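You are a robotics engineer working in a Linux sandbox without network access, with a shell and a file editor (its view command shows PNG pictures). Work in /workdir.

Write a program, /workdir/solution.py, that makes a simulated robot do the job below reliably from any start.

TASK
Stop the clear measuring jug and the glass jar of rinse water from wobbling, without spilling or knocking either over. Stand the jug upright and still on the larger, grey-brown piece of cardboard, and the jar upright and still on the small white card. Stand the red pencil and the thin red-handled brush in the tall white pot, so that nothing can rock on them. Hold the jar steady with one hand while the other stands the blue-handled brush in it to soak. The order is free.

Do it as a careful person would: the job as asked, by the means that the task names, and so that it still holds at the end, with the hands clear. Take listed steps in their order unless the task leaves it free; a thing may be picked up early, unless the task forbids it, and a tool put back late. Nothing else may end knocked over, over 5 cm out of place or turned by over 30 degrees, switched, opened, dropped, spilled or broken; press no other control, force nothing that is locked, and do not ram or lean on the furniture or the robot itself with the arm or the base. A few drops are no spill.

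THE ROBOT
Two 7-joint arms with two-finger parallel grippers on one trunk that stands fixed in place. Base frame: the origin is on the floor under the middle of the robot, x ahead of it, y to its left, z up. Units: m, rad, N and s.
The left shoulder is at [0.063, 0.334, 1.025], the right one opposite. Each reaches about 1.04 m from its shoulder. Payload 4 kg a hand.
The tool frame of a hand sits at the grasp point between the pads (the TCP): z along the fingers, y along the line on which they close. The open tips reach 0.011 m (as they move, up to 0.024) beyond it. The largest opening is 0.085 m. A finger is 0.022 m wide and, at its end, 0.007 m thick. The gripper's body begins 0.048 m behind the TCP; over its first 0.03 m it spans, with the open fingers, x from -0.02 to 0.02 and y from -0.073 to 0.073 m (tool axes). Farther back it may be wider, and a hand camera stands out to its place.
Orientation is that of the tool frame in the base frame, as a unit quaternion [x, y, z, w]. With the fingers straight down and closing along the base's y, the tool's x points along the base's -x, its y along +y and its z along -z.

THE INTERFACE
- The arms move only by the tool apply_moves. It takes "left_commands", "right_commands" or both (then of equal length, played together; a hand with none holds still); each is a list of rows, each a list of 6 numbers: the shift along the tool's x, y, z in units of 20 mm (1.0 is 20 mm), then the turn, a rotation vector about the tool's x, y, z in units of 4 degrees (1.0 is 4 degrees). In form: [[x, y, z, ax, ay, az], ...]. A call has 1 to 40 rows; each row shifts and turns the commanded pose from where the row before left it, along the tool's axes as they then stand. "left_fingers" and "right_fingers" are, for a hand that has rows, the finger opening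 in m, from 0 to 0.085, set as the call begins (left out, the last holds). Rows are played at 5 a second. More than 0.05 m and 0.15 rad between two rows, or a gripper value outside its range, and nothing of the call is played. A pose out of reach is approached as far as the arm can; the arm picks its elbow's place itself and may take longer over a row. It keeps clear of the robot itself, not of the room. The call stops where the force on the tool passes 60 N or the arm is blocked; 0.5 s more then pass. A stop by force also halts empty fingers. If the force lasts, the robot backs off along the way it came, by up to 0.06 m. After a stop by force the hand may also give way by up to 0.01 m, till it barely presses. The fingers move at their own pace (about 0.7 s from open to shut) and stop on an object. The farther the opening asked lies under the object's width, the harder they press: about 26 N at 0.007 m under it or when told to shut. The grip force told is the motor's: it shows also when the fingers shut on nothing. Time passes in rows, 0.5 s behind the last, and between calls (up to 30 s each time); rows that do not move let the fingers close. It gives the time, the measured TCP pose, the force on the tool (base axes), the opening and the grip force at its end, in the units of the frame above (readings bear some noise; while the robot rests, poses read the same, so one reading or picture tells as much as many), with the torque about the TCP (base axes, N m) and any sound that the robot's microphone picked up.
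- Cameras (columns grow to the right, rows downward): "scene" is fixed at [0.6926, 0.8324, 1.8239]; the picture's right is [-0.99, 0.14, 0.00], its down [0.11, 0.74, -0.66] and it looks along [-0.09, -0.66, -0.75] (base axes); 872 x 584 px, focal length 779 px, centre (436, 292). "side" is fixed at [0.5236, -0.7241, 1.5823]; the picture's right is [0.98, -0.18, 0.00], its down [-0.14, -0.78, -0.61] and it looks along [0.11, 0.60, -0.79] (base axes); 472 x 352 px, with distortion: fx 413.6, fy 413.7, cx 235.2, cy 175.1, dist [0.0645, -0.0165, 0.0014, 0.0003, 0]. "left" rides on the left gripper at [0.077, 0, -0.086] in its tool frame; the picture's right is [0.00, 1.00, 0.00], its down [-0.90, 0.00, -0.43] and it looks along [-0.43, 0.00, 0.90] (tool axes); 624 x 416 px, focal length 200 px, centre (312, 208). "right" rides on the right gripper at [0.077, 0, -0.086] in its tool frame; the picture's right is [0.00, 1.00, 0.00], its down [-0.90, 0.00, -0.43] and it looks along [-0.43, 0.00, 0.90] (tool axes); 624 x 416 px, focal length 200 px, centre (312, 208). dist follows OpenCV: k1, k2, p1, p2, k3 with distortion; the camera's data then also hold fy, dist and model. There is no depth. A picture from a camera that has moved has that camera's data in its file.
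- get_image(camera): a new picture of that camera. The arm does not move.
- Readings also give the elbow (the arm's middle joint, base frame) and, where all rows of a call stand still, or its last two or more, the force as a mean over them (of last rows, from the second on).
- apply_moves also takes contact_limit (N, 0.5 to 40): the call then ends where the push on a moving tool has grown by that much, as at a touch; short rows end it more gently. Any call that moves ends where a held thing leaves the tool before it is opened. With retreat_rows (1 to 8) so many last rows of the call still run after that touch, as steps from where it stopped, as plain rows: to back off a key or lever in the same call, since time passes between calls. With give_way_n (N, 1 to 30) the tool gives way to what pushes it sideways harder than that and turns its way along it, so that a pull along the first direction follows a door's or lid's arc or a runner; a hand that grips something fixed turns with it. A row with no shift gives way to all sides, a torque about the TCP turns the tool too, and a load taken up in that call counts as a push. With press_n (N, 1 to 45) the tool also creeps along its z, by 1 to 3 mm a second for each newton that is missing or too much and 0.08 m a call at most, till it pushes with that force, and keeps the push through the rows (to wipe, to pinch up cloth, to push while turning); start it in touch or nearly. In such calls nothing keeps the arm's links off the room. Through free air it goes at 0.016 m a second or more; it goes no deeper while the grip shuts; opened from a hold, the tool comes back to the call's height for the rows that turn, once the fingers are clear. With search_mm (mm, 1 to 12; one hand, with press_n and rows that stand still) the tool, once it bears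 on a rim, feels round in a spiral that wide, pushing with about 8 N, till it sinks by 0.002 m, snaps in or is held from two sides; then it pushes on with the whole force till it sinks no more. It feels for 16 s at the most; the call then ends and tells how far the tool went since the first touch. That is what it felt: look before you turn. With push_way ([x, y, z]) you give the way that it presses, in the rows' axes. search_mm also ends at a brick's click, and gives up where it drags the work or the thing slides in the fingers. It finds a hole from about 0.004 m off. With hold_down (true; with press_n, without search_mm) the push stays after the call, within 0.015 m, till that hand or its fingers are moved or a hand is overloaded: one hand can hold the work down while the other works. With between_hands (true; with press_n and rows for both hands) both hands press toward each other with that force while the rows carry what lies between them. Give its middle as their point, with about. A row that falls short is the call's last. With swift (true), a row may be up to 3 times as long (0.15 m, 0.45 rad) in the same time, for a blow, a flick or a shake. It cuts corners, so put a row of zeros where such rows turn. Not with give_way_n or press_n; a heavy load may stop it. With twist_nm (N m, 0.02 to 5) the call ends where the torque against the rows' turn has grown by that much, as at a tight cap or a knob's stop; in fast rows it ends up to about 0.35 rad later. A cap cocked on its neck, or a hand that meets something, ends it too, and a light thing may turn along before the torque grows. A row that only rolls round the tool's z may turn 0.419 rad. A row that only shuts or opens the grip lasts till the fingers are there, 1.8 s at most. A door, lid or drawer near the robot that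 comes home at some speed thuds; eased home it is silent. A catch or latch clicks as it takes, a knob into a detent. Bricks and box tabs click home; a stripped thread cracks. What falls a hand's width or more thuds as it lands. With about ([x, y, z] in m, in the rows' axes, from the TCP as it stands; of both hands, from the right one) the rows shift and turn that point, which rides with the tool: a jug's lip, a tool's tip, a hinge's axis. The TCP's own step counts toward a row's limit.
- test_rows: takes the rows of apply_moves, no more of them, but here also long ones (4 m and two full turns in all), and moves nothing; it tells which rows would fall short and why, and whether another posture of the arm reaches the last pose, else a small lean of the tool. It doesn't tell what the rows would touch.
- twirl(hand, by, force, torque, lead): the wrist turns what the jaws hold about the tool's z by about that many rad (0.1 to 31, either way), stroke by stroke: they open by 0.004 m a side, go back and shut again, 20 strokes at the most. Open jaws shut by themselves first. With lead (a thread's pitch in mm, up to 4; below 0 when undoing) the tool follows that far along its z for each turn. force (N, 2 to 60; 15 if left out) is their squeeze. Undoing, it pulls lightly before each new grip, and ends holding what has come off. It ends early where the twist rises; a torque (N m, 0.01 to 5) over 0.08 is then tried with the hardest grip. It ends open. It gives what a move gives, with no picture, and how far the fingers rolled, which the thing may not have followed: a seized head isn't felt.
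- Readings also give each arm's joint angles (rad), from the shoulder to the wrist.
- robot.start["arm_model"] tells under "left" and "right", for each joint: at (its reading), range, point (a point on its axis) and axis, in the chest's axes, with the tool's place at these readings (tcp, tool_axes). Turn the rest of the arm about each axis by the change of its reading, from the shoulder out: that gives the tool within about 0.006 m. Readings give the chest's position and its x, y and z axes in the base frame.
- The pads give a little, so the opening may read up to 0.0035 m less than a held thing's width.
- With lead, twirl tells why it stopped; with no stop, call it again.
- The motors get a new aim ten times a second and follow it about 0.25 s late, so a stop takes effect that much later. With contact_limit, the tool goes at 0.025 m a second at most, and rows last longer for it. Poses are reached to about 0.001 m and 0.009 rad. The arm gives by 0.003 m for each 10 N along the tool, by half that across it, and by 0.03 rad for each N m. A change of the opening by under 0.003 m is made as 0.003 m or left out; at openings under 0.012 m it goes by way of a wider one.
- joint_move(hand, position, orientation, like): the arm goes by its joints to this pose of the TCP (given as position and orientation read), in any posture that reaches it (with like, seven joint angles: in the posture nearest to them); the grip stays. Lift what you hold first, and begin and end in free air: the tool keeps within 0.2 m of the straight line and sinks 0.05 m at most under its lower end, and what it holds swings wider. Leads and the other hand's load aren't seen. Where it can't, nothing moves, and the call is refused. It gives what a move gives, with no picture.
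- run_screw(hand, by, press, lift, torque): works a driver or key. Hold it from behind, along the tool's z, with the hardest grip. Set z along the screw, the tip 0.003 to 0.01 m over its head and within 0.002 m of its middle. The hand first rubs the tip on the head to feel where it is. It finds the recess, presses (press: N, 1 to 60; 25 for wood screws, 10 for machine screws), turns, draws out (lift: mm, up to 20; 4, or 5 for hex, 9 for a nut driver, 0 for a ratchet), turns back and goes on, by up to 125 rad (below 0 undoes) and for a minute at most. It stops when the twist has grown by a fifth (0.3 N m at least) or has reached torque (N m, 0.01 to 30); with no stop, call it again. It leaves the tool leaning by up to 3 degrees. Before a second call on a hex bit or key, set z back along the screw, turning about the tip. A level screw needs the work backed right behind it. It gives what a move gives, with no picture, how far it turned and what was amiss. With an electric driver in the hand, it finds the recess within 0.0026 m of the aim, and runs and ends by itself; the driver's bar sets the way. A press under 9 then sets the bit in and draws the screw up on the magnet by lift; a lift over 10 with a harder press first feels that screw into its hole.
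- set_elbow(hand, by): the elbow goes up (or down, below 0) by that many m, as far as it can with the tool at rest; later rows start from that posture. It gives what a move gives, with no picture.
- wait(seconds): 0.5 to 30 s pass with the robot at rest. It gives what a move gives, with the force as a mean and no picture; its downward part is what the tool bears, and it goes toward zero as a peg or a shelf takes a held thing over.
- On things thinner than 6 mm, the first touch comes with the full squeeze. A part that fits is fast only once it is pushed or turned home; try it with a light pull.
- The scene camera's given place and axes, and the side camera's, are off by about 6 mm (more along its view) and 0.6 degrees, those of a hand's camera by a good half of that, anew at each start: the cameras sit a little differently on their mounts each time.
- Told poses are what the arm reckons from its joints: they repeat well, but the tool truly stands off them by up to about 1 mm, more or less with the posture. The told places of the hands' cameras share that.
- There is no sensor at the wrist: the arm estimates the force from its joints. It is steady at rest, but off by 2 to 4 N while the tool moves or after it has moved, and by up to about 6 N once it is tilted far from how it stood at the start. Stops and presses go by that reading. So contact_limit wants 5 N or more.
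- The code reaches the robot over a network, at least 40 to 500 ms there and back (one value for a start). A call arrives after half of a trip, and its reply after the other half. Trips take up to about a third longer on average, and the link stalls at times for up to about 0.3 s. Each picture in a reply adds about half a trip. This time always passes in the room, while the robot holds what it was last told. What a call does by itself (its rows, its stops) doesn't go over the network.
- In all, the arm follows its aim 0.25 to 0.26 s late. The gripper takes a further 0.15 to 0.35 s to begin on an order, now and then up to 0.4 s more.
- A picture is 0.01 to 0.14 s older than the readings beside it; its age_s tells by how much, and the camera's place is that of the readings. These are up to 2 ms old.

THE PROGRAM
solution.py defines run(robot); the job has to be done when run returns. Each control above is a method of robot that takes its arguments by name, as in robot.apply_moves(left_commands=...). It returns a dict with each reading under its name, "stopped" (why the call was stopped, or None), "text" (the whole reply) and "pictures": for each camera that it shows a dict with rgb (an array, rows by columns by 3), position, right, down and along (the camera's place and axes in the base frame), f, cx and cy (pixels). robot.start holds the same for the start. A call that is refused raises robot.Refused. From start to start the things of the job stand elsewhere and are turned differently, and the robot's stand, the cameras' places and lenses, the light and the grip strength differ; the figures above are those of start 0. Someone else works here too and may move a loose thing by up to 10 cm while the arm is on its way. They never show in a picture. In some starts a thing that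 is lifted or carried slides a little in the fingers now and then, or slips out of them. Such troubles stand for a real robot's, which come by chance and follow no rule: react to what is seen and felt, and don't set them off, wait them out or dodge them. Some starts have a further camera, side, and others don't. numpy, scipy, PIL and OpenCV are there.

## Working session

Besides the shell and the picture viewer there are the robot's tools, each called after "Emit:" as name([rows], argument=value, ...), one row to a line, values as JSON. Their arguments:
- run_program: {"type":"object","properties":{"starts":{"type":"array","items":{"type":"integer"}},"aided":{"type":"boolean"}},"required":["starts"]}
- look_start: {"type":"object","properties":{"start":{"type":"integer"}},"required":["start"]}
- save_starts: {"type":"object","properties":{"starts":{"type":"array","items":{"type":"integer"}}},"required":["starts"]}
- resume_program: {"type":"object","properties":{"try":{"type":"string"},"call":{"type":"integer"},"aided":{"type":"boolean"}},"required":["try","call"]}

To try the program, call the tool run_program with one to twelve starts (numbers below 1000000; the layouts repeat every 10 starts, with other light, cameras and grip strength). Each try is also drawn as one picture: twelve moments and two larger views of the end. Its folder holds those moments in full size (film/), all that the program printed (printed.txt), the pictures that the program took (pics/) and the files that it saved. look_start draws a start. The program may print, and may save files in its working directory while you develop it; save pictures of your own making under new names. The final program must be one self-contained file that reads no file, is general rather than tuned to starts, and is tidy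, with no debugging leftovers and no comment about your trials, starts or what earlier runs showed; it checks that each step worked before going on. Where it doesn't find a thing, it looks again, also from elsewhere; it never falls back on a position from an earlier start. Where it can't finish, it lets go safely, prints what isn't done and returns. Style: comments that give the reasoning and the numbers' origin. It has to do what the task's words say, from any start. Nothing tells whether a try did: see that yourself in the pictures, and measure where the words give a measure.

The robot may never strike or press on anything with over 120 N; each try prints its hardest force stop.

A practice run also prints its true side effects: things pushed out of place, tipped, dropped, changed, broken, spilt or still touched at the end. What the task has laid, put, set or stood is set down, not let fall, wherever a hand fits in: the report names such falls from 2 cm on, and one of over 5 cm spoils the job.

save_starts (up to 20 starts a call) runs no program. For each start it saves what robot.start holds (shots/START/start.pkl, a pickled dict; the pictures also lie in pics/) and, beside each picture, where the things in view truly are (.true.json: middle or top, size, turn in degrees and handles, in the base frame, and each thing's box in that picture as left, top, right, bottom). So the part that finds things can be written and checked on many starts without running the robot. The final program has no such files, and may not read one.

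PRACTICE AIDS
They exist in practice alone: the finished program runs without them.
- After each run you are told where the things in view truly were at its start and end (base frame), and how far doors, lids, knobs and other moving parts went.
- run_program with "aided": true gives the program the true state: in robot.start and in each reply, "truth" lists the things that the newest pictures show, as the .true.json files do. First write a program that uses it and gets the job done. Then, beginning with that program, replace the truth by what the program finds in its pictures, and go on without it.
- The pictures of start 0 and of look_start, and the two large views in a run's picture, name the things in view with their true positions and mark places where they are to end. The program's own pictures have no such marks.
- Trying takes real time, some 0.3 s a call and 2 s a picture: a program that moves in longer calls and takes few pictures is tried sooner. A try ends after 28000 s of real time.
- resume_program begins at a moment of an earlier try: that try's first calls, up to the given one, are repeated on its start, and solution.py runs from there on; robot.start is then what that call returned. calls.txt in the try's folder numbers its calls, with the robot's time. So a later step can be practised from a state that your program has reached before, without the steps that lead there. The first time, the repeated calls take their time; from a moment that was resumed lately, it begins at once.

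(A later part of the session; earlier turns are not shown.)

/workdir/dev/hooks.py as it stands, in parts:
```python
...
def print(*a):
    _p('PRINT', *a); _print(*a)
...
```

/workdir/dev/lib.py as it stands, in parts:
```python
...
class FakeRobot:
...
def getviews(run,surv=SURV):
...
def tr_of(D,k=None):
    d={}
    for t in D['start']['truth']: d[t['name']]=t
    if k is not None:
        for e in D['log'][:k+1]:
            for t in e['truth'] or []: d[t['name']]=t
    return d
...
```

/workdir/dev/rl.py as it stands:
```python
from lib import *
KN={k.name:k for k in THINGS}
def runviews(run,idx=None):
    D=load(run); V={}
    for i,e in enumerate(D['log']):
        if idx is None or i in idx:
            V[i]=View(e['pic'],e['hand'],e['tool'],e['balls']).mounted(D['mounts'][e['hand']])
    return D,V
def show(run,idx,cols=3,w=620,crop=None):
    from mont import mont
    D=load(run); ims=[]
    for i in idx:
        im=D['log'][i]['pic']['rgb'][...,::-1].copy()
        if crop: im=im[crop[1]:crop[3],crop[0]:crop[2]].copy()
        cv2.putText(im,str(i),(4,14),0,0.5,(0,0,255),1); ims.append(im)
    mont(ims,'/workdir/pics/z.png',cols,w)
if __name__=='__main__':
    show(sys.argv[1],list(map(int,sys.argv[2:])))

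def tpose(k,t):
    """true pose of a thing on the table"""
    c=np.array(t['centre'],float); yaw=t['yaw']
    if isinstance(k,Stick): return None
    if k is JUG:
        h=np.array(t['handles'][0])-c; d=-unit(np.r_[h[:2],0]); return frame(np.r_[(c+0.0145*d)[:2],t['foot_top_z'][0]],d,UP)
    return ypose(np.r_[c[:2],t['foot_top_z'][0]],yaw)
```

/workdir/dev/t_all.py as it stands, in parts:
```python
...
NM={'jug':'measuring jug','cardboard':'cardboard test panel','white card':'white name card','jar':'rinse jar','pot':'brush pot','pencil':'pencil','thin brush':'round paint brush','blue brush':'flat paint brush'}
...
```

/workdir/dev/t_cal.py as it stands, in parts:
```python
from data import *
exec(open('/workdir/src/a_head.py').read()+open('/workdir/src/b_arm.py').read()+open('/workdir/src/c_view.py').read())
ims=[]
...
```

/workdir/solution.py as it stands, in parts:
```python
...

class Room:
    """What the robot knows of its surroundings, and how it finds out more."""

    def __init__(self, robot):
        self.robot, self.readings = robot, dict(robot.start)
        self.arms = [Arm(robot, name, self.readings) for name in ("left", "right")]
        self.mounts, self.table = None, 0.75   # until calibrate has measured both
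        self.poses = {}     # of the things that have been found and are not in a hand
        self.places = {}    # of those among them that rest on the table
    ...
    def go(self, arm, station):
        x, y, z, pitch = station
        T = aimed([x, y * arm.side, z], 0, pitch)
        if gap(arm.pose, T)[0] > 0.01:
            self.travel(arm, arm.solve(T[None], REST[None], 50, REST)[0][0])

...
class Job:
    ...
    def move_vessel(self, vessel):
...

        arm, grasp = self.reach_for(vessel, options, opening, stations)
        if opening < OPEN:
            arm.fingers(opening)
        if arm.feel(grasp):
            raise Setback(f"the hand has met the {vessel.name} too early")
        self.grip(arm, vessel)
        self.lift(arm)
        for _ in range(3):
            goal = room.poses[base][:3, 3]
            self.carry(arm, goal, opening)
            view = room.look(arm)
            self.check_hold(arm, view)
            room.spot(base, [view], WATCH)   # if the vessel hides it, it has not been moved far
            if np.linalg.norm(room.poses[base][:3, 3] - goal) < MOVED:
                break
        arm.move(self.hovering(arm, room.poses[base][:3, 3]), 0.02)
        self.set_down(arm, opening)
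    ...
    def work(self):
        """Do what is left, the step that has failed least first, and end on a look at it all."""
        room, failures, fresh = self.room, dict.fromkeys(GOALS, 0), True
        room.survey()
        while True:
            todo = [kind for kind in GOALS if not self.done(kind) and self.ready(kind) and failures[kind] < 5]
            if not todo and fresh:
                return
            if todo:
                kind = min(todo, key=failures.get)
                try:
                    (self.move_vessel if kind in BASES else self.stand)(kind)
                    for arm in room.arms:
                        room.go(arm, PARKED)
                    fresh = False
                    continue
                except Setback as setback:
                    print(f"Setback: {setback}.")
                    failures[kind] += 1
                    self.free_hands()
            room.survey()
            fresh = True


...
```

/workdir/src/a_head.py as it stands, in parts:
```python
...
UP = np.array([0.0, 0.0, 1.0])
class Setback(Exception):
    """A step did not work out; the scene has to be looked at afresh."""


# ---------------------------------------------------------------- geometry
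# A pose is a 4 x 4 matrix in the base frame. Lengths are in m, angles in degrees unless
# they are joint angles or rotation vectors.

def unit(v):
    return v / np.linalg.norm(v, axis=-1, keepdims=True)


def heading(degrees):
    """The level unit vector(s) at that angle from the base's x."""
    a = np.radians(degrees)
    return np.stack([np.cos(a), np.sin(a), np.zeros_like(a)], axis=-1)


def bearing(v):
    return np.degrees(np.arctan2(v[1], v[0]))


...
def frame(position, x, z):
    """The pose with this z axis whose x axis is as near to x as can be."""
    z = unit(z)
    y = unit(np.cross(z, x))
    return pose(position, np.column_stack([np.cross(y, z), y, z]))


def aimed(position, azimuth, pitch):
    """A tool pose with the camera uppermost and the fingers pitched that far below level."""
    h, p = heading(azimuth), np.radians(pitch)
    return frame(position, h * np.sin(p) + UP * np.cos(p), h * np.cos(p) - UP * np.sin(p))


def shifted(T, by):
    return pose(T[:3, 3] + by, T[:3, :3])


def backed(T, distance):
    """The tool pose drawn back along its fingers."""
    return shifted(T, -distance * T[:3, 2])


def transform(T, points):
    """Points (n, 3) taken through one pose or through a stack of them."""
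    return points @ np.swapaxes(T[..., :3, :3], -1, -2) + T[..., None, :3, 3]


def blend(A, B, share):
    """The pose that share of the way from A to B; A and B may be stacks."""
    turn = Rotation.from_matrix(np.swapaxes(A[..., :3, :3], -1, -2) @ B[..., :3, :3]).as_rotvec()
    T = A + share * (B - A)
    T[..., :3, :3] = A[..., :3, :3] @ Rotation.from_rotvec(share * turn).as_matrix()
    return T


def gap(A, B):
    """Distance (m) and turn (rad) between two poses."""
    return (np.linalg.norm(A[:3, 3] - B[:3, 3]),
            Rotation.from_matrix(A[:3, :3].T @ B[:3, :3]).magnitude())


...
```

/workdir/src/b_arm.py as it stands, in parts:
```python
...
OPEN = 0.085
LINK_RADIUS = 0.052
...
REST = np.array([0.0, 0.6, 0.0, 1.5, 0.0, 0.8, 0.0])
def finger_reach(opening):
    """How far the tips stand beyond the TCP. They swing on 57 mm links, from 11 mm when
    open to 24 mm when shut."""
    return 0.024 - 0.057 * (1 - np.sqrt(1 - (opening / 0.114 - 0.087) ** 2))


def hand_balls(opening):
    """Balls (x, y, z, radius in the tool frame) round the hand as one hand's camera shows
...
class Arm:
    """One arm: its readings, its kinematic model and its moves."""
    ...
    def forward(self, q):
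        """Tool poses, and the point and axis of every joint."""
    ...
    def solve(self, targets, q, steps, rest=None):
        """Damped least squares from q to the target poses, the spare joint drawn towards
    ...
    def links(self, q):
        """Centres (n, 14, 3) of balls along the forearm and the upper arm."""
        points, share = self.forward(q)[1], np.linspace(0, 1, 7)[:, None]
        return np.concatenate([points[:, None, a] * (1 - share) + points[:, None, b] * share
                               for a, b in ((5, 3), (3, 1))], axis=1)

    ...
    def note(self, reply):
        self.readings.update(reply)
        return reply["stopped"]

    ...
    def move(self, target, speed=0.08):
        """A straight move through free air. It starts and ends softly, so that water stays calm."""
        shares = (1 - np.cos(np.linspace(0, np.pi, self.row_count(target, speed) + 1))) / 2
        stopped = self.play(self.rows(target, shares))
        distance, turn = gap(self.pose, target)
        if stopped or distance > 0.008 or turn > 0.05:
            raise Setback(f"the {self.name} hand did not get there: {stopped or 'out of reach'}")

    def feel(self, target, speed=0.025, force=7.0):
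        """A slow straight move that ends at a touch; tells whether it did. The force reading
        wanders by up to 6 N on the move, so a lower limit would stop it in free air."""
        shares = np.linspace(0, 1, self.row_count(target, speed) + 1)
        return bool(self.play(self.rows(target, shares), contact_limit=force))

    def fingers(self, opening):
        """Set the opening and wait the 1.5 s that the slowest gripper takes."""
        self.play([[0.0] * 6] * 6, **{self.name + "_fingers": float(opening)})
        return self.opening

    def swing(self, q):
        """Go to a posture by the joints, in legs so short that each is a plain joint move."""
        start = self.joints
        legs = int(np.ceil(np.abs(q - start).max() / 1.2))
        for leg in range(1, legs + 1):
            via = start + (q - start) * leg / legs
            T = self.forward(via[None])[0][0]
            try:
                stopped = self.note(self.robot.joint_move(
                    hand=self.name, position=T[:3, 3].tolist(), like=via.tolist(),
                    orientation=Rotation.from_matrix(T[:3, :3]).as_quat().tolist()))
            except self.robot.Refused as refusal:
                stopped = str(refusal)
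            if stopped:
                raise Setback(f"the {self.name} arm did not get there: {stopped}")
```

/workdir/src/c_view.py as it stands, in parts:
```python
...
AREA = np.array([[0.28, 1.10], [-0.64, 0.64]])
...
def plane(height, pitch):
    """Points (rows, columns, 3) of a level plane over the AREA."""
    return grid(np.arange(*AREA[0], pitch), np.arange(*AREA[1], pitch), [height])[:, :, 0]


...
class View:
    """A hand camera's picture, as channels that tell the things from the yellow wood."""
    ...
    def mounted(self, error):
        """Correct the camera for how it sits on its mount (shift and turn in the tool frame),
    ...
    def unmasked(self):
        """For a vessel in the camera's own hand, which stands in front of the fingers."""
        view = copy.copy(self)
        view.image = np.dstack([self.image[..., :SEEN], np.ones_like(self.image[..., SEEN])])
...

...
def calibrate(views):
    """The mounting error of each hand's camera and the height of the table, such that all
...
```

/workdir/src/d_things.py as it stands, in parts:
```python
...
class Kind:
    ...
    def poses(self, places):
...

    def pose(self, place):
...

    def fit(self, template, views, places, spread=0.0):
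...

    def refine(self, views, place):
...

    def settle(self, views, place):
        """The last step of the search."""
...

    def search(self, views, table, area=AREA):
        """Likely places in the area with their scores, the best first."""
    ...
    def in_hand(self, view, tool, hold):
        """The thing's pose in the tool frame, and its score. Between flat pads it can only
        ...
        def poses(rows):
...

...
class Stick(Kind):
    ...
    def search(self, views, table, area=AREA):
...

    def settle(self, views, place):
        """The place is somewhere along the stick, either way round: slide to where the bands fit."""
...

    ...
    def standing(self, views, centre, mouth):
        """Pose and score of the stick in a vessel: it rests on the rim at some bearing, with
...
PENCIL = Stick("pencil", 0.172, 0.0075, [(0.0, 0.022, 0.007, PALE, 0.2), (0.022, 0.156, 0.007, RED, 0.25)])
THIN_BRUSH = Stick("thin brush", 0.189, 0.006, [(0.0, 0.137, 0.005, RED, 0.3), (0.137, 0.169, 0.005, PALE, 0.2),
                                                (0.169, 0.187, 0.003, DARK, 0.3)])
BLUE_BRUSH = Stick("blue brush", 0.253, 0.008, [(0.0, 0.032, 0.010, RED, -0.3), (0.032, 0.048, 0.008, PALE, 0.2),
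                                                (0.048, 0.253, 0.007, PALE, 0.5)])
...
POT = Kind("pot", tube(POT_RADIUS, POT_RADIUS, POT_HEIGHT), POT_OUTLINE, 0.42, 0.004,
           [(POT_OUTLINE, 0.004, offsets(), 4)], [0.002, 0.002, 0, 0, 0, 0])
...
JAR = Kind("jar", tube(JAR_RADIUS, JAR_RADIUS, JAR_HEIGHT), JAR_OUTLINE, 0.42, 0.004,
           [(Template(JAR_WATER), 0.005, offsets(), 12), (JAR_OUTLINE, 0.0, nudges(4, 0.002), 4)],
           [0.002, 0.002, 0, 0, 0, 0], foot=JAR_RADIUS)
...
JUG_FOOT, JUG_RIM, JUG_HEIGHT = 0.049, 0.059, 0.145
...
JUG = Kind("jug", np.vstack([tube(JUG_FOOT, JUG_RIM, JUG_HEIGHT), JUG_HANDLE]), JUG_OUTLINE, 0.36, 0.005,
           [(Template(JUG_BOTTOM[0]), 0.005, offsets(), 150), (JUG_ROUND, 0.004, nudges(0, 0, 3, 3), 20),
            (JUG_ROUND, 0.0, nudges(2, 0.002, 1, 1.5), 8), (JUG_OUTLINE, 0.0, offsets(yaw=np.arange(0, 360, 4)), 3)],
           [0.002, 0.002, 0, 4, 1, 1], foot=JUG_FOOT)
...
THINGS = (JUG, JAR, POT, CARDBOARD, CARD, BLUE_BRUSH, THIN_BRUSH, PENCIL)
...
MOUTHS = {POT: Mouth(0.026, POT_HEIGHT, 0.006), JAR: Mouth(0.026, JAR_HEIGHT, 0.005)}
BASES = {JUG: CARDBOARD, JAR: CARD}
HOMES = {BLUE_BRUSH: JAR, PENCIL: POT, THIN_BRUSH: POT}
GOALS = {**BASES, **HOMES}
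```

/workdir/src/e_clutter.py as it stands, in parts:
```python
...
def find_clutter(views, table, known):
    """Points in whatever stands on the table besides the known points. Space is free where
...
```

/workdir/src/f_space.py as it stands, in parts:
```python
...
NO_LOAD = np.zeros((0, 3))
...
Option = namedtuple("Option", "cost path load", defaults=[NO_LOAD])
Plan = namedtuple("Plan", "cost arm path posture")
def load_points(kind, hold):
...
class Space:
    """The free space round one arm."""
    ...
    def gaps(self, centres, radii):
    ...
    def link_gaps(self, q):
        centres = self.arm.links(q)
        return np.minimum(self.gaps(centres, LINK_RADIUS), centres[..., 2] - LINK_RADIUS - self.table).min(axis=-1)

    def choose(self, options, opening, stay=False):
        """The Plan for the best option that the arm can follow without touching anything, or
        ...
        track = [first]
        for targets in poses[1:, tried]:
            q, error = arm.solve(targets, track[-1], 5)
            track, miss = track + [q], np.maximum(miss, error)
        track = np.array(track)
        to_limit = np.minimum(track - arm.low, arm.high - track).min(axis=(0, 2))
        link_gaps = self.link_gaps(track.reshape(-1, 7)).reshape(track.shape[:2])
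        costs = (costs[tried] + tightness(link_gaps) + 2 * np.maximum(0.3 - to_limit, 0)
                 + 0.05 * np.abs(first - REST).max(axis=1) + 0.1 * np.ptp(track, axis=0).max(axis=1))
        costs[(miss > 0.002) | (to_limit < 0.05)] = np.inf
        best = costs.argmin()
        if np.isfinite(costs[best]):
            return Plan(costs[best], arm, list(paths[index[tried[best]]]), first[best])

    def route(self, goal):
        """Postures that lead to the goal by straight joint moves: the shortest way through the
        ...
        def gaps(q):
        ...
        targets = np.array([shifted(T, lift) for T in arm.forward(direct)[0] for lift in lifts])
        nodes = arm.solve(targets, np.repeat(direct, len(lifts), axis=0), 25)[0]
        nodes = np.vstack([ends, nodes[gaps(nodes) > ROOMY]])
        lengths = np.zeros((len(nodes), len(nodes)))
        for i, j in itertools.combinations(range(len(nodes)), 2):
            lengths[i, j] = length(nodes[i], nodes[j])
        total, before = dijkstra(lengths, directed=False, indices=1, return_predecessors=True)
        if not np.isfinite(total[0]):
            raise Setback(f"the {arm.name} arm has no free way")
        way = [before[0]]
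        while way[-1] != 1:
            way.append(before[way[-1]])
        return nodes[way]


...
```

View /workdir/runs/008_start9/pics/000_scene.png

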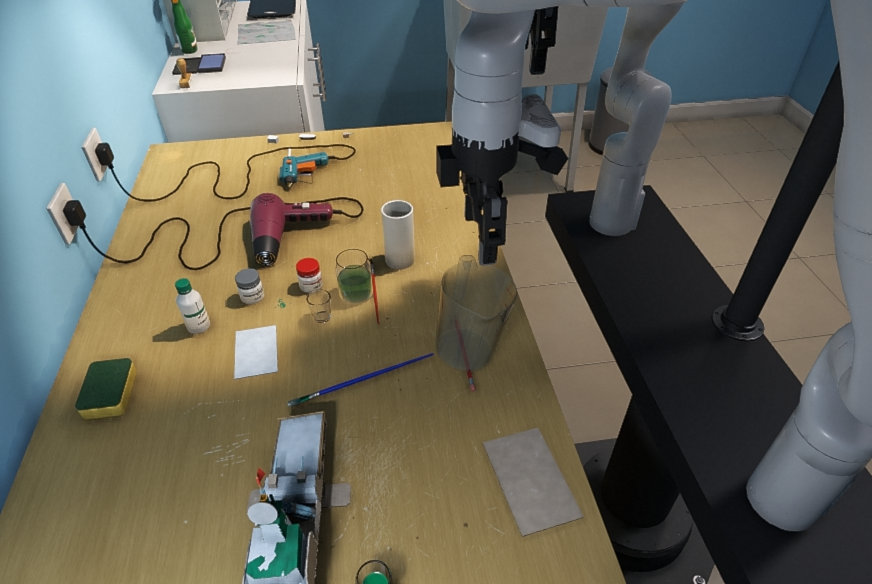

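```bash
cd /workdir && python3 - <<'E'
p='src/a_head.py'; s=open(p).read()
s=s.replace('''afresh."""

''','''afresh."""


class NoWay(Setback):
    """An arm can't get to a posture. Nothing has been touched, so another may be tried."""

''',1)
open(p,'w').write(s)

p='src/b_arm.py'; s=open(p).read()
a=s.index("    def swing(")
s=s[:a]+'''    def swing(self, q, longest=1.2):
        """Go to a posture by the joints, in legs so short that each is a plain joint move."""
        legs = int(np.ceil(np.abs(q - self.joints).max() / longest))
        for via in np.linspace(self.joints, q, legs + 1)[1:]:
            T = self.forward(via[None])[0][0]
            try:
                stopped = self.note(self.robot.joint_move(
                    hand=self.name, position=T[:3, 3].tolist(), like=via.tolist(),
                    orientation=Rotation.from_matrix(T[:3, :3]).as_quat().tolist()))
            except self.robot.Refused as refusal:
                if longest < 0.5:
                    raise NoWay(f"the {self.name} arm refuses its way: {refusal}") from None
                return self.swing(q, longest / 3)
            if stopped:
                raise Setback(f"the {self.name} arm did not get there: {stopped}")
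'''
open(p,'w').write(s)

p='src/f_space.py'; s=open(p).read()
s=s.replace('''        centres = self.arm.links(q)
        return np.minimum(self.gaps(centres, LINK_RADIUS), centres[..., 2] - LINK_RADIUS - self.table).min(axis=-1)
''','''        """The least gap round the arm in each posture. A mast stands between the shoulders."""
        centres = self.arm.links(q)
        to_mast = np.hypot(centres[..., 0] - 0.03, centres[..., 1]) - 0.06
        return np.min([self.gaps(centres, 0.0), centres[..., 2] - self.table, to_mast], axis=(0, 2)) - LINK_RADIUS
''')
s=s.replace('''                 + 0.05 * np.abs(first - REST).max(axis=1) + 0.1 * np.ptp(track, axis=0).max(axis=1))''','''                 + 0.1 * np.ptp(track, axis=0).max(axis=1) + 0.05 * np.abs(first - REST).max(axis=1)
                 + 0.01 * np.abs(first - arm.joints).sum(axis=1))''')
s=s.replace('raise Setback(f"the {arm.name} arm has no free way")','raise NoWay(f"the {arm.name} arm has no free way")')
open(p,'w').write(s)
E
cat > src/g_room.py <<'E'


# ---------------------------------------------------------------- the room

BALL = unit(np.array([p for p in itertools.product((-1.0, 0.0, 1.0), repeat=3) if any(p)]))
# Where a hand looks from to see its half of the table: x, y to its own side, z and pitch.
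# The hands stay above 1.03 m, well over anything that stands on a desk.
LOOKOUTS = np.array([(0.50, 0.13, 1.06, 80), (0.76, 0.13, 1.06, 65), (0.68, 0.38, 1.06, 75)])
PARKED = (0.42, 0.40, 1.12, 75)
WATCH = 0.14   # how far round its last place a thing is searched for; it is moved by up to 0.1


class Room:
    """What the robot knows of its surroundings, and how it finds out more."""

    def __init__(self, robot):
        self.robot, self.readings = robot, dict(robot.start)
        self.arms = [Arm(robot, name, self.readings) for name in ("left", "right")]
        self.mounts, self.table = None, 0.75   # until calibrate has measured both
        self.poses = {}     # of the things that have been found and are not in a hand
        self.places = {}    # of those among them that rest on the table
        self.clutter = NO_LOAD
        self.surveys = 0

    def other(self, arm):
        return self.arms[arm is self.arms[0]]

    def is_home(self, stick):
        return stick in self.poses and stick not in self.places

    def points(self, kind):
        return transform(self.poses[kind], kind.body)

    def middle(self, kind):
        return self.points(kind).mean(axis=0)

    def put(self, kind, place):
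        self.places[kind], self.poses[kind] = place, kind.pose(place)

    def forget(self, kind):
        self.poses.pop(kind, None)
        self.places.pop(kind, None)

    # -- moving about

    def space(self, arm, ignore=None, other_postures=None):
        """The space left by the other arm and by all but the ignored thing. Flat things and
        lying sticks, all under 12 mm, count as table."""
        other = self.other(arm)
        centres, radii = map(np.concatenate, zip(*map(other.balls, other_postures or [other.joints])))
        clutter = self.clutter
        if ignore in self.poses and len(clutter):   # what seems to touch a thing is blur of the outline
            clutter = clutter[cKDTree(self.points(ignore)).query(clutter)[0] > 0.012]
        points = [clutter, (centres[:, None] + radii[:, None, None] * BALL).reshape(-1, 3)]
        points += [self.points(kind) for kind in self.poses if kind is not ignore]
        if other.held:
            points.append(transform(other.pose @ other.hold, other.held.body))
        points = np.vstack(points)
        return Space(arm, points[points[:, 2] > self.table + 0.012], self.table)

    def plan(self, what, options, opening, arms, ignore=None, stay=False):
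        """The best Plan. arms gives for each arm that may be used what it costs to use it."""
        plans = [self.space(arm, ignore).choose(options, opening, stay) for arm in arms if options]
        if not any(plans):
            raise Setback(f"there is no room to {what}")
        return min(filter(None, plans), key=lambda plan: plan.cost + arms[plan.arm])

    def travel(self, arm, posture):
        for via in self.space(arm).route(posture):
            arm.swing(via)

    def reach(self, what, options, opening, arms, ignore=None):
        """Bring an arm to the start of the best option that it has a way to. Gives the Plan."""
        for _ in range(4):
            plan = self.plan(what, options, opening, arms, ignore)
            try:
                self.travel(plan.arm, plan.posture)
                return plan
            except NoWay:
                options = [o for o in options if np.dot(gap(o.path[0], plan.path[0]), (10, 1)) > 0.4]
        raise Setback(f"there is no way to {what}")

    def go(self, arm, station):
        x, y, z, pitch = station
        T = aimed([x, y * arm.side, z], 0, pitch)
        if gap(arm.pose, T)[0] > 0.01:
            self.travel(arm, arm.solve(T[None], REST[None], 50, REST)[0][0])

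    def park(self):
        """Both arms to their sides; the higher hand goes first, as it may bar the other's way."""
        for arm in sorted(self.arms, key=lambda arm: -arm.pose[2, 3]):
            self.go(arm, PARKED)

    # -- looking

    def view(self, arm, picture):
        hand, other = hand_balls(arm.opening), self.other(arm)
        balls = (transform(arm.pose, hand[:, :3]), hand[:, 3]), other.balls(other.joints)
        view = View(picture, arm.name, arm.pose, balls)
        return view.mounted(self.mounts[arm.name]) if self.mounts else view

    def look(self, arm):
        reply = self.robot.get_image(camera=arm.name)
        self.readings.update(reply)
        return self.view(arm, reply["pictures"][arm.name])

    def look_at(self, arm, point, pitches, cost):
        """Bring the camera to a free place 0.3 m from the point, and take a picture; cost rates
        the level direction of the look. The point then lies 10 degrees off the fingers'
        direction, clear of the fingers and of the picture's border."""
        options = []
        for azimuth, pitch in itertools.product(range(0, 360, 15), pitches):
            T = aimed(point, azimuth, pitch)
            to_point = np.array([0.077, 0, -0.086]) + 0.3 * np.array([-0.17, 0, 0.98])   # by way of the camera
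            options.append(Option(cost(heading(azimuth)), [shifted(T, -T[:3, :3] @ to_point)]))
        self.reach("look", options, OPEN, {arm: 0})
        return self.look(arm)

    def spot(self, kind, views, reach=WATCH):
        """Search the views for a thing on the table, within reach of where it was last or, with
        no reach, all over. Tells whether it was found."""
        area = self.middle(kind)[:2, None] + (-reach, reach) if reach else AREA
        found = [(score, place) for place, score in kind.search(views, self.table, area)
                 if not self.mistaken(kind, views, place)]
        if kind in self.places:
            place, score = kind.refine(views, self.places[kind])
            found.append((score + 0.08, place))   # most things stay where they are
        score, place = max(found, key=lambda pair: pair[0], default=(0, None))
        if score > kind.sure:
            self.put(kind, place)
        return score > kind.sure

    def mistaken(self, kind, views, place):
        """The pencil and the thin brush look alike, but for the brush's long head."""
        if kind not in (PENCIL, THIN_BRUSH):
            return False
        brush = THIN_BRUSH.settle(views, place)[0]
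        has_head = THIN_BRUSH.fit(THIN_BRUSH.outline.beyond(0.163), views, brush[None])[0] > 0.45
        middle = transform(kind.pose(place), kind.body).mean(axis=0)
        on_brush = THIN_BRUSH in self.places and np.linalg.norm(self.middle(THIN_BRUSH) - middle) < 0.02
        return not has_head if kind is THIN_BRUSH else has_head or on_brush

    def spot_at_home(self, stick, views):
        """Search the views for a stick that stands in its vessel. Tells whether it was found."""
        vessel = HOMES[stick]
        T, score = stick.standing(views, self.poses[vessel][:3, 3], MOUTHS[vessel])
        if score > 0.4:
            self.forget(stick)
            self.poses[stick] = T
        return score > 0.4

    def inspect(self, kind, test, arm=None):
        """Look closely at where a thing is thought to be, from up to three sides, until the
        views pass the test. Tells whether they did."""
        point, views = self.middle(kind) + 0.04 * UP, []
        arm = arm or self.arms[int(point[1] < 0)]
        self.go(self.other(arm), PARKED)
        ahead = bearing(point - arm.points[1])
        for side in (0, 60, -60):
            views.append(self.look_at(arm, point, (70, 55), lambda way: 1 - way @ heading(ahead + side)))
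            if test(views):
                return True
        return False

    def find(self, kind):
        """Look closely for a thing that the survey has not shown on the table: in its vessel,
        and round where it was last."""
        vessel = HOMES.get(kind)
        if self.surveys > 1 and vessel in self.poses and self.inspect(vessel, lambda views: self.spot_at_home(kind, views)):
            return
        if not (kind in self.poses and self.inspect(kind, lambda views: self.spot(kind, views))):
            self.forget(kind)

    def survey(self):
        """Look over the whole table with both hands, each time from other places, and find
        everything afresh."""
        views = [] if self.mounts else [self.view(arm, self.robot.start["pictures"][arm.name]) for arm in self.arms]
        aside = np.r_[0.05 * heading(140.0 * self.surveys), 0] * (self.surveys > 0)
        self.surveys += 1
        self.park()
        for arm in self.arms:
            views.append(self.look(arm))
            for lookout in LOOKOUTS + aside:
                self.go(arm, lookout)
                views.append(self.look(arm))
            self.go(arm, PARKED)
        if not self.mounts:
            self.mounts, self.table = calibrate(views)
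            for view in views:
                view.mounted(self.mounts[view.hand])
        missing = [kind for kind in THINGS if not self.spot(kind, views, None)]
        known = [self.points(kind) for kind in self.poses if kind not in missing or self.is_home(kind)]
        self.clutter = find_clutter(views, self.table, np.vstack(known + [np.zeros((1, 3))]))
        for kind in missing:
            self.find(kind)
        self.park()
E
cat > src/h_job.py <<'E'


# ---------------------------------------------------------------- the job

# Vessels travel this low: one that slides 2 cm in the fingers still clears the sticks, and
# one that slips out lands upright.
CARRY = 0.03
JAR_GRIP = 0.056        # over the jar's foot: as low as leaves the palm 5 mm clear of the lip
STICK_OPENING = 0.026   # leaves 9 mm on either side of a stick
MOVED = 0.015           # a thing seen farther than this from where it was has been moved

# Where a stick is pinched, from its lower end, best first. The fingers have to stay above the
# pot's rim, or above the camera of the hand that holds the jar.
PINCHES = {BLUE_BRUSH: (0.205, 0.19, 0.22, 0.175), PENCIL: (0.143, 0.149, 0.137), THIN_BRUSH: (0.143, 0.149, 0.137)}
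# What the opening reads on each thing: its width, less up to 3.5 mm that the pads give.
WIDTHS = {JUG: (0.001, 0.009), JAR: (0.052, 0.068), **{stick: (0.0008, 0.012) for stick in HOMES}}


def approach(tool):
    """The direction from which a hand comes to a grasp: between straight above, which leaves
    the things alone, and along the fingers, which keeps them in the camera's view."""
    return unit(UP - tool[:3, 2])


def upright(T, position, turn=0.0):
    """A vessel's pose stood upright at that position and turned about its axis."""
    return frame(position, heading(bearing(T[:, 0]) + turn), UP)


def jug_grips():
    """(cost, tool pose in the jug's frame): a pinch of the wall that fills the pads, away from
    spout and handle."""
    slope, depth = (JUG_RIM - JUG_FOOT) / JUG_HEIGHT, 0.016
    for angle, side, turn in itertools.product(range(60, 136, 15), (1, -1), (90, -90)):
        out = heading(side * angle)
        pinch = out * (JUG_RIM - 0.001 - depth * slope) + UP * (JUG_HEIGHT - depth)
        yield abs(angle - 90) / 300, frame(pinch, heading(side * angle + turn), -UP - slope * out)


def jar_grips(azimuths, pitches):
    """(cost, tool pose in the jar's frame): round the jar. The first pitch is liked best."""
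    for azimuth, pitch in itertools.product(azimuths, pitches):
        yield abs(pitch - pitches[0]) / 200, aimed(UP * JAR_GRIP, azimuth, pitch)


class Job:
    def __init__(self, robot):
        self.room = Room(robot)

    # -- taking and letting go

    def close_in(self, arm, kind, grasp, way, stations):
        """From the first station on, come nearer to a grasp along the way and look again at
        each station. Gives the corrected grasp, or None if the thing has been moved."""
        room = self.room
        grip = np.linalg.inv(room.poses[kind]) @ grasp
        for distance in stations:
            if distance != stations[0] and arm.feel(shifted(grasp, distance * way)):
                raise Setback(f"something is in the way to the {kind.name}")
            if not room.spot(kind, [room.look(arm)]):
                raise Setback(f"the {kind.name} is not where it was")
            planned, grasp = grasp, room.poses[kind] @ grip
            shift, turn = gap(planned, grasp)
            if shift > MOVED or turn > 0.2:
                arm.move(shifted(planned, stations[0] * way))
                return None
        return grasp

    def reach_for(self, kind, options, opening, stations, arms):
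        """Bring a hand to the last station before the best grasp. Gives the arm and the grasp."""
        room = self.room
        for _ in range(4):
            plan = room.reach(f"take the {kind.name}", list(options()), opening, arms, kind)
            room.go(room.other(plan.arm), PARKED)
            grasp = self.close_in(plan.arm, kind, plan.path[1], approach(plan.path[1]), stations)
            if grasp is not None:
                return plan.arm, grasp
        raise Setback(f"the {kind.name} keeps being moved")

    def grip(self, arm, kind):
        if not WIDTHS[kind][0] < arm.fingers(0) < WIDTHS[kind][1]:
            raise Setback(f"the {arm.name} hand has missed the {kind.name}")
        arm.held, arm.hold = kind, np.linalg.inv(arm.pose) @ self.room.poses[kind]
        self.room.forget(kind)

    def holds(self, arm):
        return WIDTHS[arm.held][0] < arm.opening < WIDTHS[arm.held][1]

    def check_grip(self, arm):
        if not self.holds(arm):
            raise Setback(f"the {arm.held.name} has slipped out")

    def leave(self, arm):
        """Note what the hand had as resting on the table below it."""
        kind, T = arm.held, arm.pose @ arm.hold
        height = self.room.table + (kind.thickness / 2 if kind in HOMES else 0)
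        self.room.put(kind, np.array([*T[:2, 3], height, bearing(T[:, 0]) * (kind is not JAR), 0, 0]))
        arm.held = None

    def set_down(self, arm, opening):
        """Lower what the hand holds until it touches the table, let go and draw back."""
        height = transform(arm.pose @ arm.hold, arm.held.body)[:, 2].min() - self.room.table
        if not arm.feel(shifted(arm.pose, -UP * (height + 0.025)), 0.008):
            raise Setback(f"the {arm.held.name} has not touched down")
        self.leave(arm)
        self.withdraw(arm, opening)

    def withdraw(self, arm, opening):
        arm.fingers(opening)
        arm.move(shifted(arm.pose, 0.12 * approach(arm.pose)))
        arm.fingers(OPEN)

    # -- the jug and the jar

    def on_base(self, vessel):
        """Upright, with its middle within 1 cm of the card's long axis and 2 cm of its middle."""
        room, base = self.room, BASES[vessel]
        if vessel not in room.places or base not in room.places:
            return False
        along, across = np.abs(np.linalg.inv(room.poses[base]) @ room.poses[vessel][:, 3])[:2]
        return along < 0.02 and across < 0.01 and np.hypot(*room.places[vessel][4:]) < 3.5

    def move_vessel(self, vessel):
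        room, base = self.room, BASES[vessel]
        # At the last station the fingertips are about 1 cm above the rim.
        opening, stations = (0.04, (0.11, 0.045)) if vessel is JUG else (OPEN, (0.14, 0.06))
        for stick in HOMES:
            if stick in room.places and cKDTree(room.points(stick)).query(room.middle(base))[0] < vessel.foot + 0.008:
                self.lay_down(self.pick(stick, dict.fromkeys(room.arms, 0)))
                room.park()

        def options():
            start = room.poses[vessel]
            for cost, grip in jug_grips() if vessel is JUG else jar_grips(range(0, 360, 10), (60, 75, 45, 35, 25)):
                for turn in range(-45, 46, 15):
                    here, there = start @ grip, upright(start, room.middle(base), turn) @ grip
                    above, beyond = (shifted(T, stations[0] * approach(T)) for T in (here, there))
                    yield Option(cost + abs(turn) / 300, [above, here, above, beyond, there])

        arm, grasp = self.reach_for(vessel, options, opening, stations, dict.fromkeys(room.arms, 0))
        if opening < OPEN:
            arm.fingers(opening)
        if arm.feel(grasp):
            raise Setback(f"the hand has met the {vessel.name} too early")
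        self.grip(arm, vessel)
        start, first_hold = arm.pose @ arm.hold, arm.hold
        self.bring(arm, upright(start, np.r_[start[:2, 3], room.table + CARRY]), first_hold, 0.02)
        for _ in range(3):
            goal = room.middle(base)
            for T in self.carrying_way(arm, goal, opening):
                view = self.bring(arm, T, first_hold, 0.06)
            # If the vessel hides the card, that has not been moved far.
            if not room.spot(base, [view]) or np.linalg.norm(room.middle(base) - goal) < MOVED:
                break
        self.set_down(arm, opening)
        self.confirm(vessel, arm)

    def bring(self, arm, T, first_hold, speed):
        """Bring the held vessel to a pose, and make up for it if it is seen to slide on the way.
        Changes under 6 mm and 6 degrees are within the camera's error. Gives the last view."""
        while True:
            arm.move(T @ np.linalg.inv(arm.hold), speed)
            self.check_grip(arm)
            view = self.room.look(arm)
            hold, score = arm.held.in_hand(view.unmasked(), arm.pose, arm.hold)
            shift, turn = gap(*(H @ pose(arm.held.body.mean(axis=0)) for H in (hold, arm.hold)))
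            if score < 0.7 * arm.held.sure or (shift < 0.006 and turn < 0.1):
                return view
            arm.hold, speed = hold, 0.02
            if gap(hold, first_hold)[0] > 0.022 or (next(self.slides) % 6 == 5):
                raise Setback(f"the {arm.held.name} slides through the fingers")

    def carrying_way(self, arm, goal, opening):
        """Poses of the held vessel, at most 0.15 m apart, that take it low over the table to above
        the goal: round whatever stands between, and over it only if there is no other way."""
        start, grip = arm.pose @ arm.hold, np.linalg.inv(arm.hold)
        here, load, options = start[:3, 3], load_points(arm.held, arm.hold), []
        across = heading(bearing(goal - here) + 90)
        for turn, aside, share, height in itertools.product(
                range(-45, 46, 15), np.arange(-4, 5) * 0.03, (0.2, 0.5, 0.8), (CARRY, 0.13)):
            via = here + share * (goal - here) + aside * across
            stops = (here, CARRY, 0), (here, height, 0), (via, height, share), (goal, height, 1), (goal, CARRY, 1), (goal, 0, 1)
            path = [upright(start, np.r_[point[:2], self.room.table + z], part * turn) @ grip for point, z, part in stops]
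            path.append(shifted(path[-1], 0.12 * approach(path[-1])))
            options.append(Option(abs(turn) / 300 + abs(aside) + 3 * (height > CARRY), path, load))
        path = [T @ arm.hold for T in self.room.plan(f"carry the {arm.held.name}", options, opening, {arm: 0}, stay=True).path]
        legs = [(a, b, int(np.ceil(gap(a, b)[0] / 0.15))) for a, b in zip(path, path[1:5])]
        return [blend(a, b, step / count) for a, b, count in legs for step in range(1, count + 1)]

    # -- the sticks

    def pick(self, stick, arms):
        """Pinch a lying stick from straight above and lift it. Gives the arm. The camera is to
        be on the side of the upper end; any other pinch is a makeshift to get it into the open."""
        room, hover = self.room, 0.065
        pinches = [(0.1 * rank, along, 1) for rank, along in enumerate(PINCHES[stick])]
        pinches += [(2 + 5 * abs(along - stick.length / 2), along, side)
                    for along in np.arange(0.03, stick.length - 0.025, 0.015) for side in (1, -1)]

        def options():
            T = room.poses[stick]
            for cost, along, side in pinches:
                point = np.r_[(T[:3, 3] + along * T[:3, 0])[:2], room.table + finger_reach(STICK_OPENING)]
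                grasp = frame(point, side * T[:3, 0], -UP)
                yield Option(cost, [shifted(grasp, hover * UP), grasp])

        arm, grasp = self.reach_for(stick, options, STICK_OPENING, (hover,), arms)
        arm.fingers(STICK_OPENING)
        # The table's height is seen to 2 mm, but a stick needs it to 1 mm: the tips feel for it.
        if (arm.feel(shifted(grasp, 0.011 * UP)) or not arm.feel(shifted(grasp, -0.012 * UP), 0.006)
                or arm.pose[2, 3] > grasp[2, 3] + 0.006):
            raise Setback(f"the fingers have not found the table beside the {stick.name}")
        arm.move(shifted(arm.pose, 0.001 * UP))
        self.grip(arm, stick)
        arm.hold = frame(arm.hold[:3, 3] * (1, 0, 1), arm.hold[:3, 0] * (1, 0, 0), UP)   # the pads centre and align it
        arm.move(shifted(arm.pose, hover * UP), 0.04)
        self.check_grip(arm)
        return arm

    def lay_down(self, arm):
        """Lay the stick in the hand on an open spot of the table."""
        room, stick = self.room, arm.held
        things = np.vstack([room.points(kind) for kind in room.poses])[:, :2]
        taken, between = cKDTree(np.vstack([things, room.clutter[:, :2]])), Delaunay(things)
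        grip, load, options = np.linalg.inv(arm.hold), load_points(stick, arm.hold), []
        spots = plane(room.table + stick.thickness / 2, 0.03).reshape(-1, 3)
        for point, yaw in itertools.product(spots, range(0, 360, 30)):
            T = frame(point, heading(yaw), -UP)
            line = transform(T, stick.body)[:, :2]
            free = taken.query(line)[0]
            # What lies between things that stand on the table is table too.
            if free.min() > 0.02 and (between.find_simplex(line) >= 0).all():
                cost = 20 * max(0, 0.1 - free[-8:].min()) + 10 * max(0, 0.05 - free.min())
                cost += np.dot(gap(arm.pose, T @ grip), (1, 0.1))
                options.append(Option(cost, [shifted(T @ grip, 0.07 * UP), T @ grip], load))
        plan = room.reach(f"lay the {stick.name} down", options, STICK_OPENING, {arm: 0})
        arm.move(shifted(plan.path[1], 0.02 * UP))
        self.set_down(arm, STICK_OPENING)

    def insertions(self, stick, hold, leans, toward=None):
        """Options to stand a held stick in its vessel, leaning towards that bearing, or else away
        from the hand, about as it will rest. Its end comes over the mouth, through it and to the
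        floor; the hand draws back. Going in beside the middle passes a stick that stands there."""
        centre, mouth = self.room.poses[HOMES[stick]][:3, 3], MOUTHS[HOMES[stick]]
        grip, load, options = np.linalg.inv(hold), load_points(stick, hold), []
        for azimuth, lean, aside in itertools.product(range(0, 360, 15), leans, (0, -0.011, 0.011)):
            way = heading(azimuth if toward is None else toward)
            axis = unit(UP + np.tan(np.radians(lean)) * way)
            T = frame(centre + aside * np.cross(UP, way), axis, np.cross(axis, heading(azimuth + 90)) * -1)
            foot = UP * mouth.floor - way * np.tan(np.radians(lean)) * (mouth.height - mouth.floor) / 2
            path = [shifted(T, by) @ grip for by in (UP * mouth.height + 0.04 * axis, UP * mouth.height - 0.015 * axis, foot)]
            options.append(Option(abs(lean - leans[0]) / 100 + 5 * abs(aside), path + [backed(path[-1], 0.06)], load))
        return options

    def plan_insertion(self, arm, stick, hold):
        """Plans for the arm with the stick and, at the jar, for the arm that steadies it; None if
        there is no room. That hand comes in low, best from the side of its own shoulder, and the
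        brush leans away from it."""
        room, helper, pairs = self.room, self.room.other(arm), []
        if HOMES[stick] is POT:
            plan = room.space(arm).choose(self.insertions(stick, hold, (8, 0, 14)), STICK_OPENING)
            return plan and (plan, None)
        jar, round_jar = room.poses[JAR], room.space(helper, JAR)
        for off in range(-75, 76, 15):
            azimuth = bearing(jar[:3, 3] - helper.points[1]) + off
            steady = round_jar.choose([Option(cost + abs(off) / 200, [backed(jar @ grip, 0.11), jar @ grip])
                                       for cost, grip in jar_grips([azimuth], (25, 33, 41, 50))], OPEN)
            if steady:
                gripping = helper.solve(steady.path[1][None], steady.posture[None], 30)[0][0]
                plan = room.space(arm, None, [steady.posture, gripping]).choose(
                    self.insertions(stick, hold, (22, 15), azimuth), STICK_OPENING)
                pairs += [(plan._replace(cost=plan.cost + steady.cost), steady)] if plan else []
        return min(pairs, key=lambda pair: pair[0].cost, default=None)

    def insert(self, arm):
        """Stand the held stick in its vessel. Tells whether it could; if not, the stick is still
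        in the hand, above the vessel, and more is known for the next try."""
        room, helper, stick, vessel = self.room, self.room.other(arm), arm.held, HOMES[arm.held]
        room.go(helper, PARKED)
        plans = self.plan_insertion(arm, stick, arm.hold)
        if not plans:
            raise Setback(f"there is no room to stand the {stick.name} in the {vessel.name}")
        plan, steady = plans
        centre = room.poses[vessel][:3, 3]
        way = [shifted(T @ arm.hold, -centre) for T in plan.path[:3]]   # of the stick, from the vessel's foot
        room.travel(arm, plan.posture)

        # The other camera sees both the vessel and, square to the pads, how the stick has slid.
        view = room.look_at(helper, centre + UP * (MOUTHS[vessel].height + 0.06), (35, 50),
                            lambda way: 1 - abs(way @ arm.pose[:3, 1]))
        self.check_grip(arm)
        hold, score = stick.in_hand(view, arm.pose, arm.hold)
        if score < 0.35 or not room.spot(vessel, [view]):
            raise Setback(f"the {stick.name} and the {vessel.name} are not both seen")
        arm.hold = hold
        shift, turn = gap(shifted(way[2], room.poses[vessel][:3, 3]) @ np.linalg.inv(hold), plan.path[2])
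        if shift > MOVED or turn > 0.12:
            return False
        if not steady:
            return self.lower(arm, way)

        room.travel(helper, steady.posture)
        grasp = shifted(steady.path[1], room.poses[JAR][:3, 3] - centre)
        grasp = self.close_in(helper, JAR, grasp, -grasp[:3, 2], (0.11, 0.065))
        if grasp is None:
            return False
        try:
            if helper.feel(grasp) or not WIDTHS[JAR][0] < helper.fingers(0) < WIDTHS[JAR][1]:
                raise Setback(f"the {helper.name} hand has missed the jar")
            return self.lower(arm, way)
        finally:
            helper.fingers(OPEN)
            helper.move(backed(helper.pose, 0.11))

    def lower(self, arm, way):
        """Lower the stick to the vessel's floor and let go. If it meets something on the way, it
        is drawn out again. Tells whether it went in."""
        room, stick = self.room, arm.held
        above, inside, down = (shifted(T, room.poses[HOMES[stick]][:3, 3]) @ np.linalg.inv(arm.hold) for T in way)
        arm.move(above)
        if arm.feel(inside) or arm.feel(shifted(down, 0.02 * UP)):
            arm.move(above, 0.04)
            return False
        arm.feel(shifted(down, -0.005 * UP), 0.008)
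        room.poses[stick], arm.held = arm.pose @ arm.hold, None
        arm.fingers(STICK_OPENING)
        arm.move(backed(arm.pose, 0.06), 0.05)
        return True

    def stand(self, stick):
        room, vessel = self.room, HOMES[stick]
        usual_hold = pose([-PINCHES[stick][0], 0, 0.021])   # at the tips, which shut 24 mm beyond the TCP
        plans = {arm: self.plan_insertion(arm, stick, usual_hold) for arm in room.arms}
        if not any(plans.values()):
            raise Setback(f"there is no room to stand the {stick.name} in the {vessel.name}")
        arms = {arm: pair[0].cost if pair else 10 for arm, pair in plans.items()}
        arm = self.pick(stick, arms)
        if not plans[arm] or arm.hold[0, 0] < 0 or -arm.hold[0, 3] < min(PINCHES[stick]) - 0.003:
            self.lay_down(arm)
            room.park()
            arm = self.pick(stick, arms)
        if not any(self.insert(arm) for _ in range(4)):
            raise Setback(f"the {stick.name} does not go into the {vessel.name}")
        arm.fingers(OPEN)
        self.confirm(vessel, room.other(arm))

    # -- the whole

    def confirm(self, vessel, arm=None):
        """See that a vessel stands where it should, with the sticks that were put into it."""
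        room = self.room
        sticks = [stick for stick, home in HOMES.items() if home is vessel and room.is_home(stick)]

        def in_order(views):
            return (room.spot(vessel, views) and all([room.spot_at_home(stick, views) for stick in sticks])
                    and (vessel not in BASES or (room.spot(BASES[vessel], views) and self.on_base(vessel))))

        if not room.inspect(vessel, in_order, arm):
            raise Setback(f"the {vessel.name} is not seen as it was left")

    def done(self, kind):
        return self.on_base(kind) if kind in BASES else self.room.is_home(kind)

    def ready(self, kind):
        """Whether the thing and its goal have been found, and no vessel is to come off it first."""
        first = {PENCIL: JUG, THIN_BRUSH: JAR, BLUE_BRUSH: JAR}.get(kind)
        return kind in self.room.places and GOALS[kind] in self.room.places and (first is None or self.done(first))

    def free_hand(self, arm):
        """After a setback: put down safely what the hand holds, and get it clear."""
        if arm.held and not self.holds(arm):
            self.leave(arm)
        if arm.held in HOMES:
            self.lay_down(arm)
        elif arm.held:
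            self.set_down(arm, min(OPEN, arm.opening + 0.03))
        elif arm.pose[2, 3] < self.room.table + 0.18:
            self.withdraw(arm, min(OPEN, max(STICK_OPENING, arm.opening + 0.02)))
        else:
            arm.fingers(OPEN)
        self.room.go(arm, PARKED)

    def free_hands(self):
        """Each hand gets a second try, as the other may have been in its way."""
        arms = sorted(self.room.arms, key=lambda arm: arm.held is not None)
        for arm in arms + arms:
            try:
                if arm.held or gap(arm.pose, station_pose(arm, PARKED))[0] > 0.01:
                    self.free_hand(arm)
            except Setback as setback:
                print(f"While freeing the {arm.name} hand: {setback}.")

    def work(self):
        """Do what is left, the step that has failed least first, and then look it all over.
        After any setback everything is looked for afresh."""
        room, failures = self.room, dict.fromkeys(GOALS, 0)
        for _ in range(10):
            kind = None
            try:
                room.survey()
                while todo := [k for k in GOALS if self.ready(k) and not self.done(k) and failures[k] < 5]:
                    kind = min(todo, key=failures.get)
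                    (self.move_vessel if kind in BASES else self.stand)(kind)
                    room.park()
                kind = None
                if all(map(self.done, GOALS)):
                    for vessel in (JUG, POT):
                        self.confirm(vessel)
                    room.park()
                    return
            except Setback as setback:
                print(f"Setback: {setback}.")
                if kind:
                    failures[kind] += 1
                self.free_hands()


def run(robot):
    job = Job(robot)
    job.work()
    for kind, goal in GOALS.items():
        if not job.done(kind):
            print(f"Not done: the {kind.name} is not seen standing {'on' if kind in BASES else 'in'} the {goal.name}.")
E
python3 - <<'E'
p='/workdir/src/g_room.py'; s=open(p).read()
s=s.replace('''        x, y, z, pitch = station
        T = aimed([x, y * arm.side, z], 0, pitch)
        if gap''','''        T = station_pose(arm, station)
        if gap''')
s=s.replace('''class Room:''','''def station_pose(arm, station):
    x, y, z, pitch = station
    return aimed([x, y * arm.side, z], 0, pitch)


class Room:''')
open(p,'w').write(s)
p='/workdir/src/h_job.py'; s=open(p).read()
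s=s.replace('''        while True:
            arm.move(T @ np.linalg.inv(arm.hold), speed)''','''        for _ in range(3):
            arm.move(T @ np.linalg.inv(arm.hold), speed)''')
s=s.replace('''            if gap(hold, first_hold)[0] > 0.022 or (next(self.slides) % 6 == 5):
                raise Setback(f"the {arm.held.name} slides through the fingers")
''','''            if abs(hold[2, 3] - first_hold[2, 3]) > 0.022:
                break
        raise Setback(f"the {arm.held.name} slides through the fingers")
''')
s=s.replace("np.cross(axis, heading(azimuth + 90)) * -1","np.cross(heading(azimuth + 90), axis)")
open(p,'w').write(s)
p='/workdir/src/d_things.py'; s=open(p).read()
s=s.replace("HOMES = {BLUE_BRUSH: JAR, PENCIL: POT, THIN_BRUSH: POT}","HOMES = {THIN_BRUSH: POT, PENCIL: POT, BLUE_BRUSH: JAR}   # the long brush last: it stands out far")
open(p,'w').write(s)
E
cd dev; cat > mkrooms.py <<'E'
from t_all import *
for s in map(int,sys.argv[1:]):
    D,V,table,errs=getviews(f'006_start{s}'); views=[V[i] for i in SURV]
    r=Room(FakeRobot(D['start'])); r.table=table
    miss=[k.name for k in THINGS if not r.spot(k,views,None)]
    cl=find_clutter(views,table,np.vstack([r.points(k) for k in r.poses])); tr=tr_of(D)
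    print(s,miss,[int(np.linalg.norm((centre(k,r.poses[k])-tr[NM[k.name]]['centre'])[:2])*1000) for k in r.poses],len(cl))
    pickle.dump(dict(start={k:v for k,v in D['start'].items() if k!='pictures'},table=table,clutter=cl,places={k.name:p for k,p in r.places.items()}),open(f'cache/room{s}.pkl','wb'))
E
time (python3 mkrooms.py 0 1 2 3 4 & python3 mkrooms.py 5 6 7 8 9; wait)
```

```text
5 [] [0, 1, 0, 1, 1, 4, 0, 3] 23902
6 [] [0, 0, 0, 1, 0, 2, 1, 2] 10442
7 [] [2, 1, 1, 2, 1, 3, 2, 1] 15253
8 [] [1, 0, 1, 1, 1, 3, 1, 1] 26741
9 [] [0, 1, 1, 1, 1, 2, 2, 1] 16767
0 [] [2, 2, 3, 2, 2, 0, 2, 4] 9051
1 [] [3, 3, 2, 3, 3, 1, 4, 1] 25531
2 [] [0, 0, 1, 0, 0, 1, 0, 2] 15077
3 [] [1, 2, 2, 2, 1, 2, 2, 1] 9872
4 [] [0, 1, 1, 1, 1, 2, 1, 1] 24712
real	5m9.785s
user	9m54.433s
sys	0m2.176s
```

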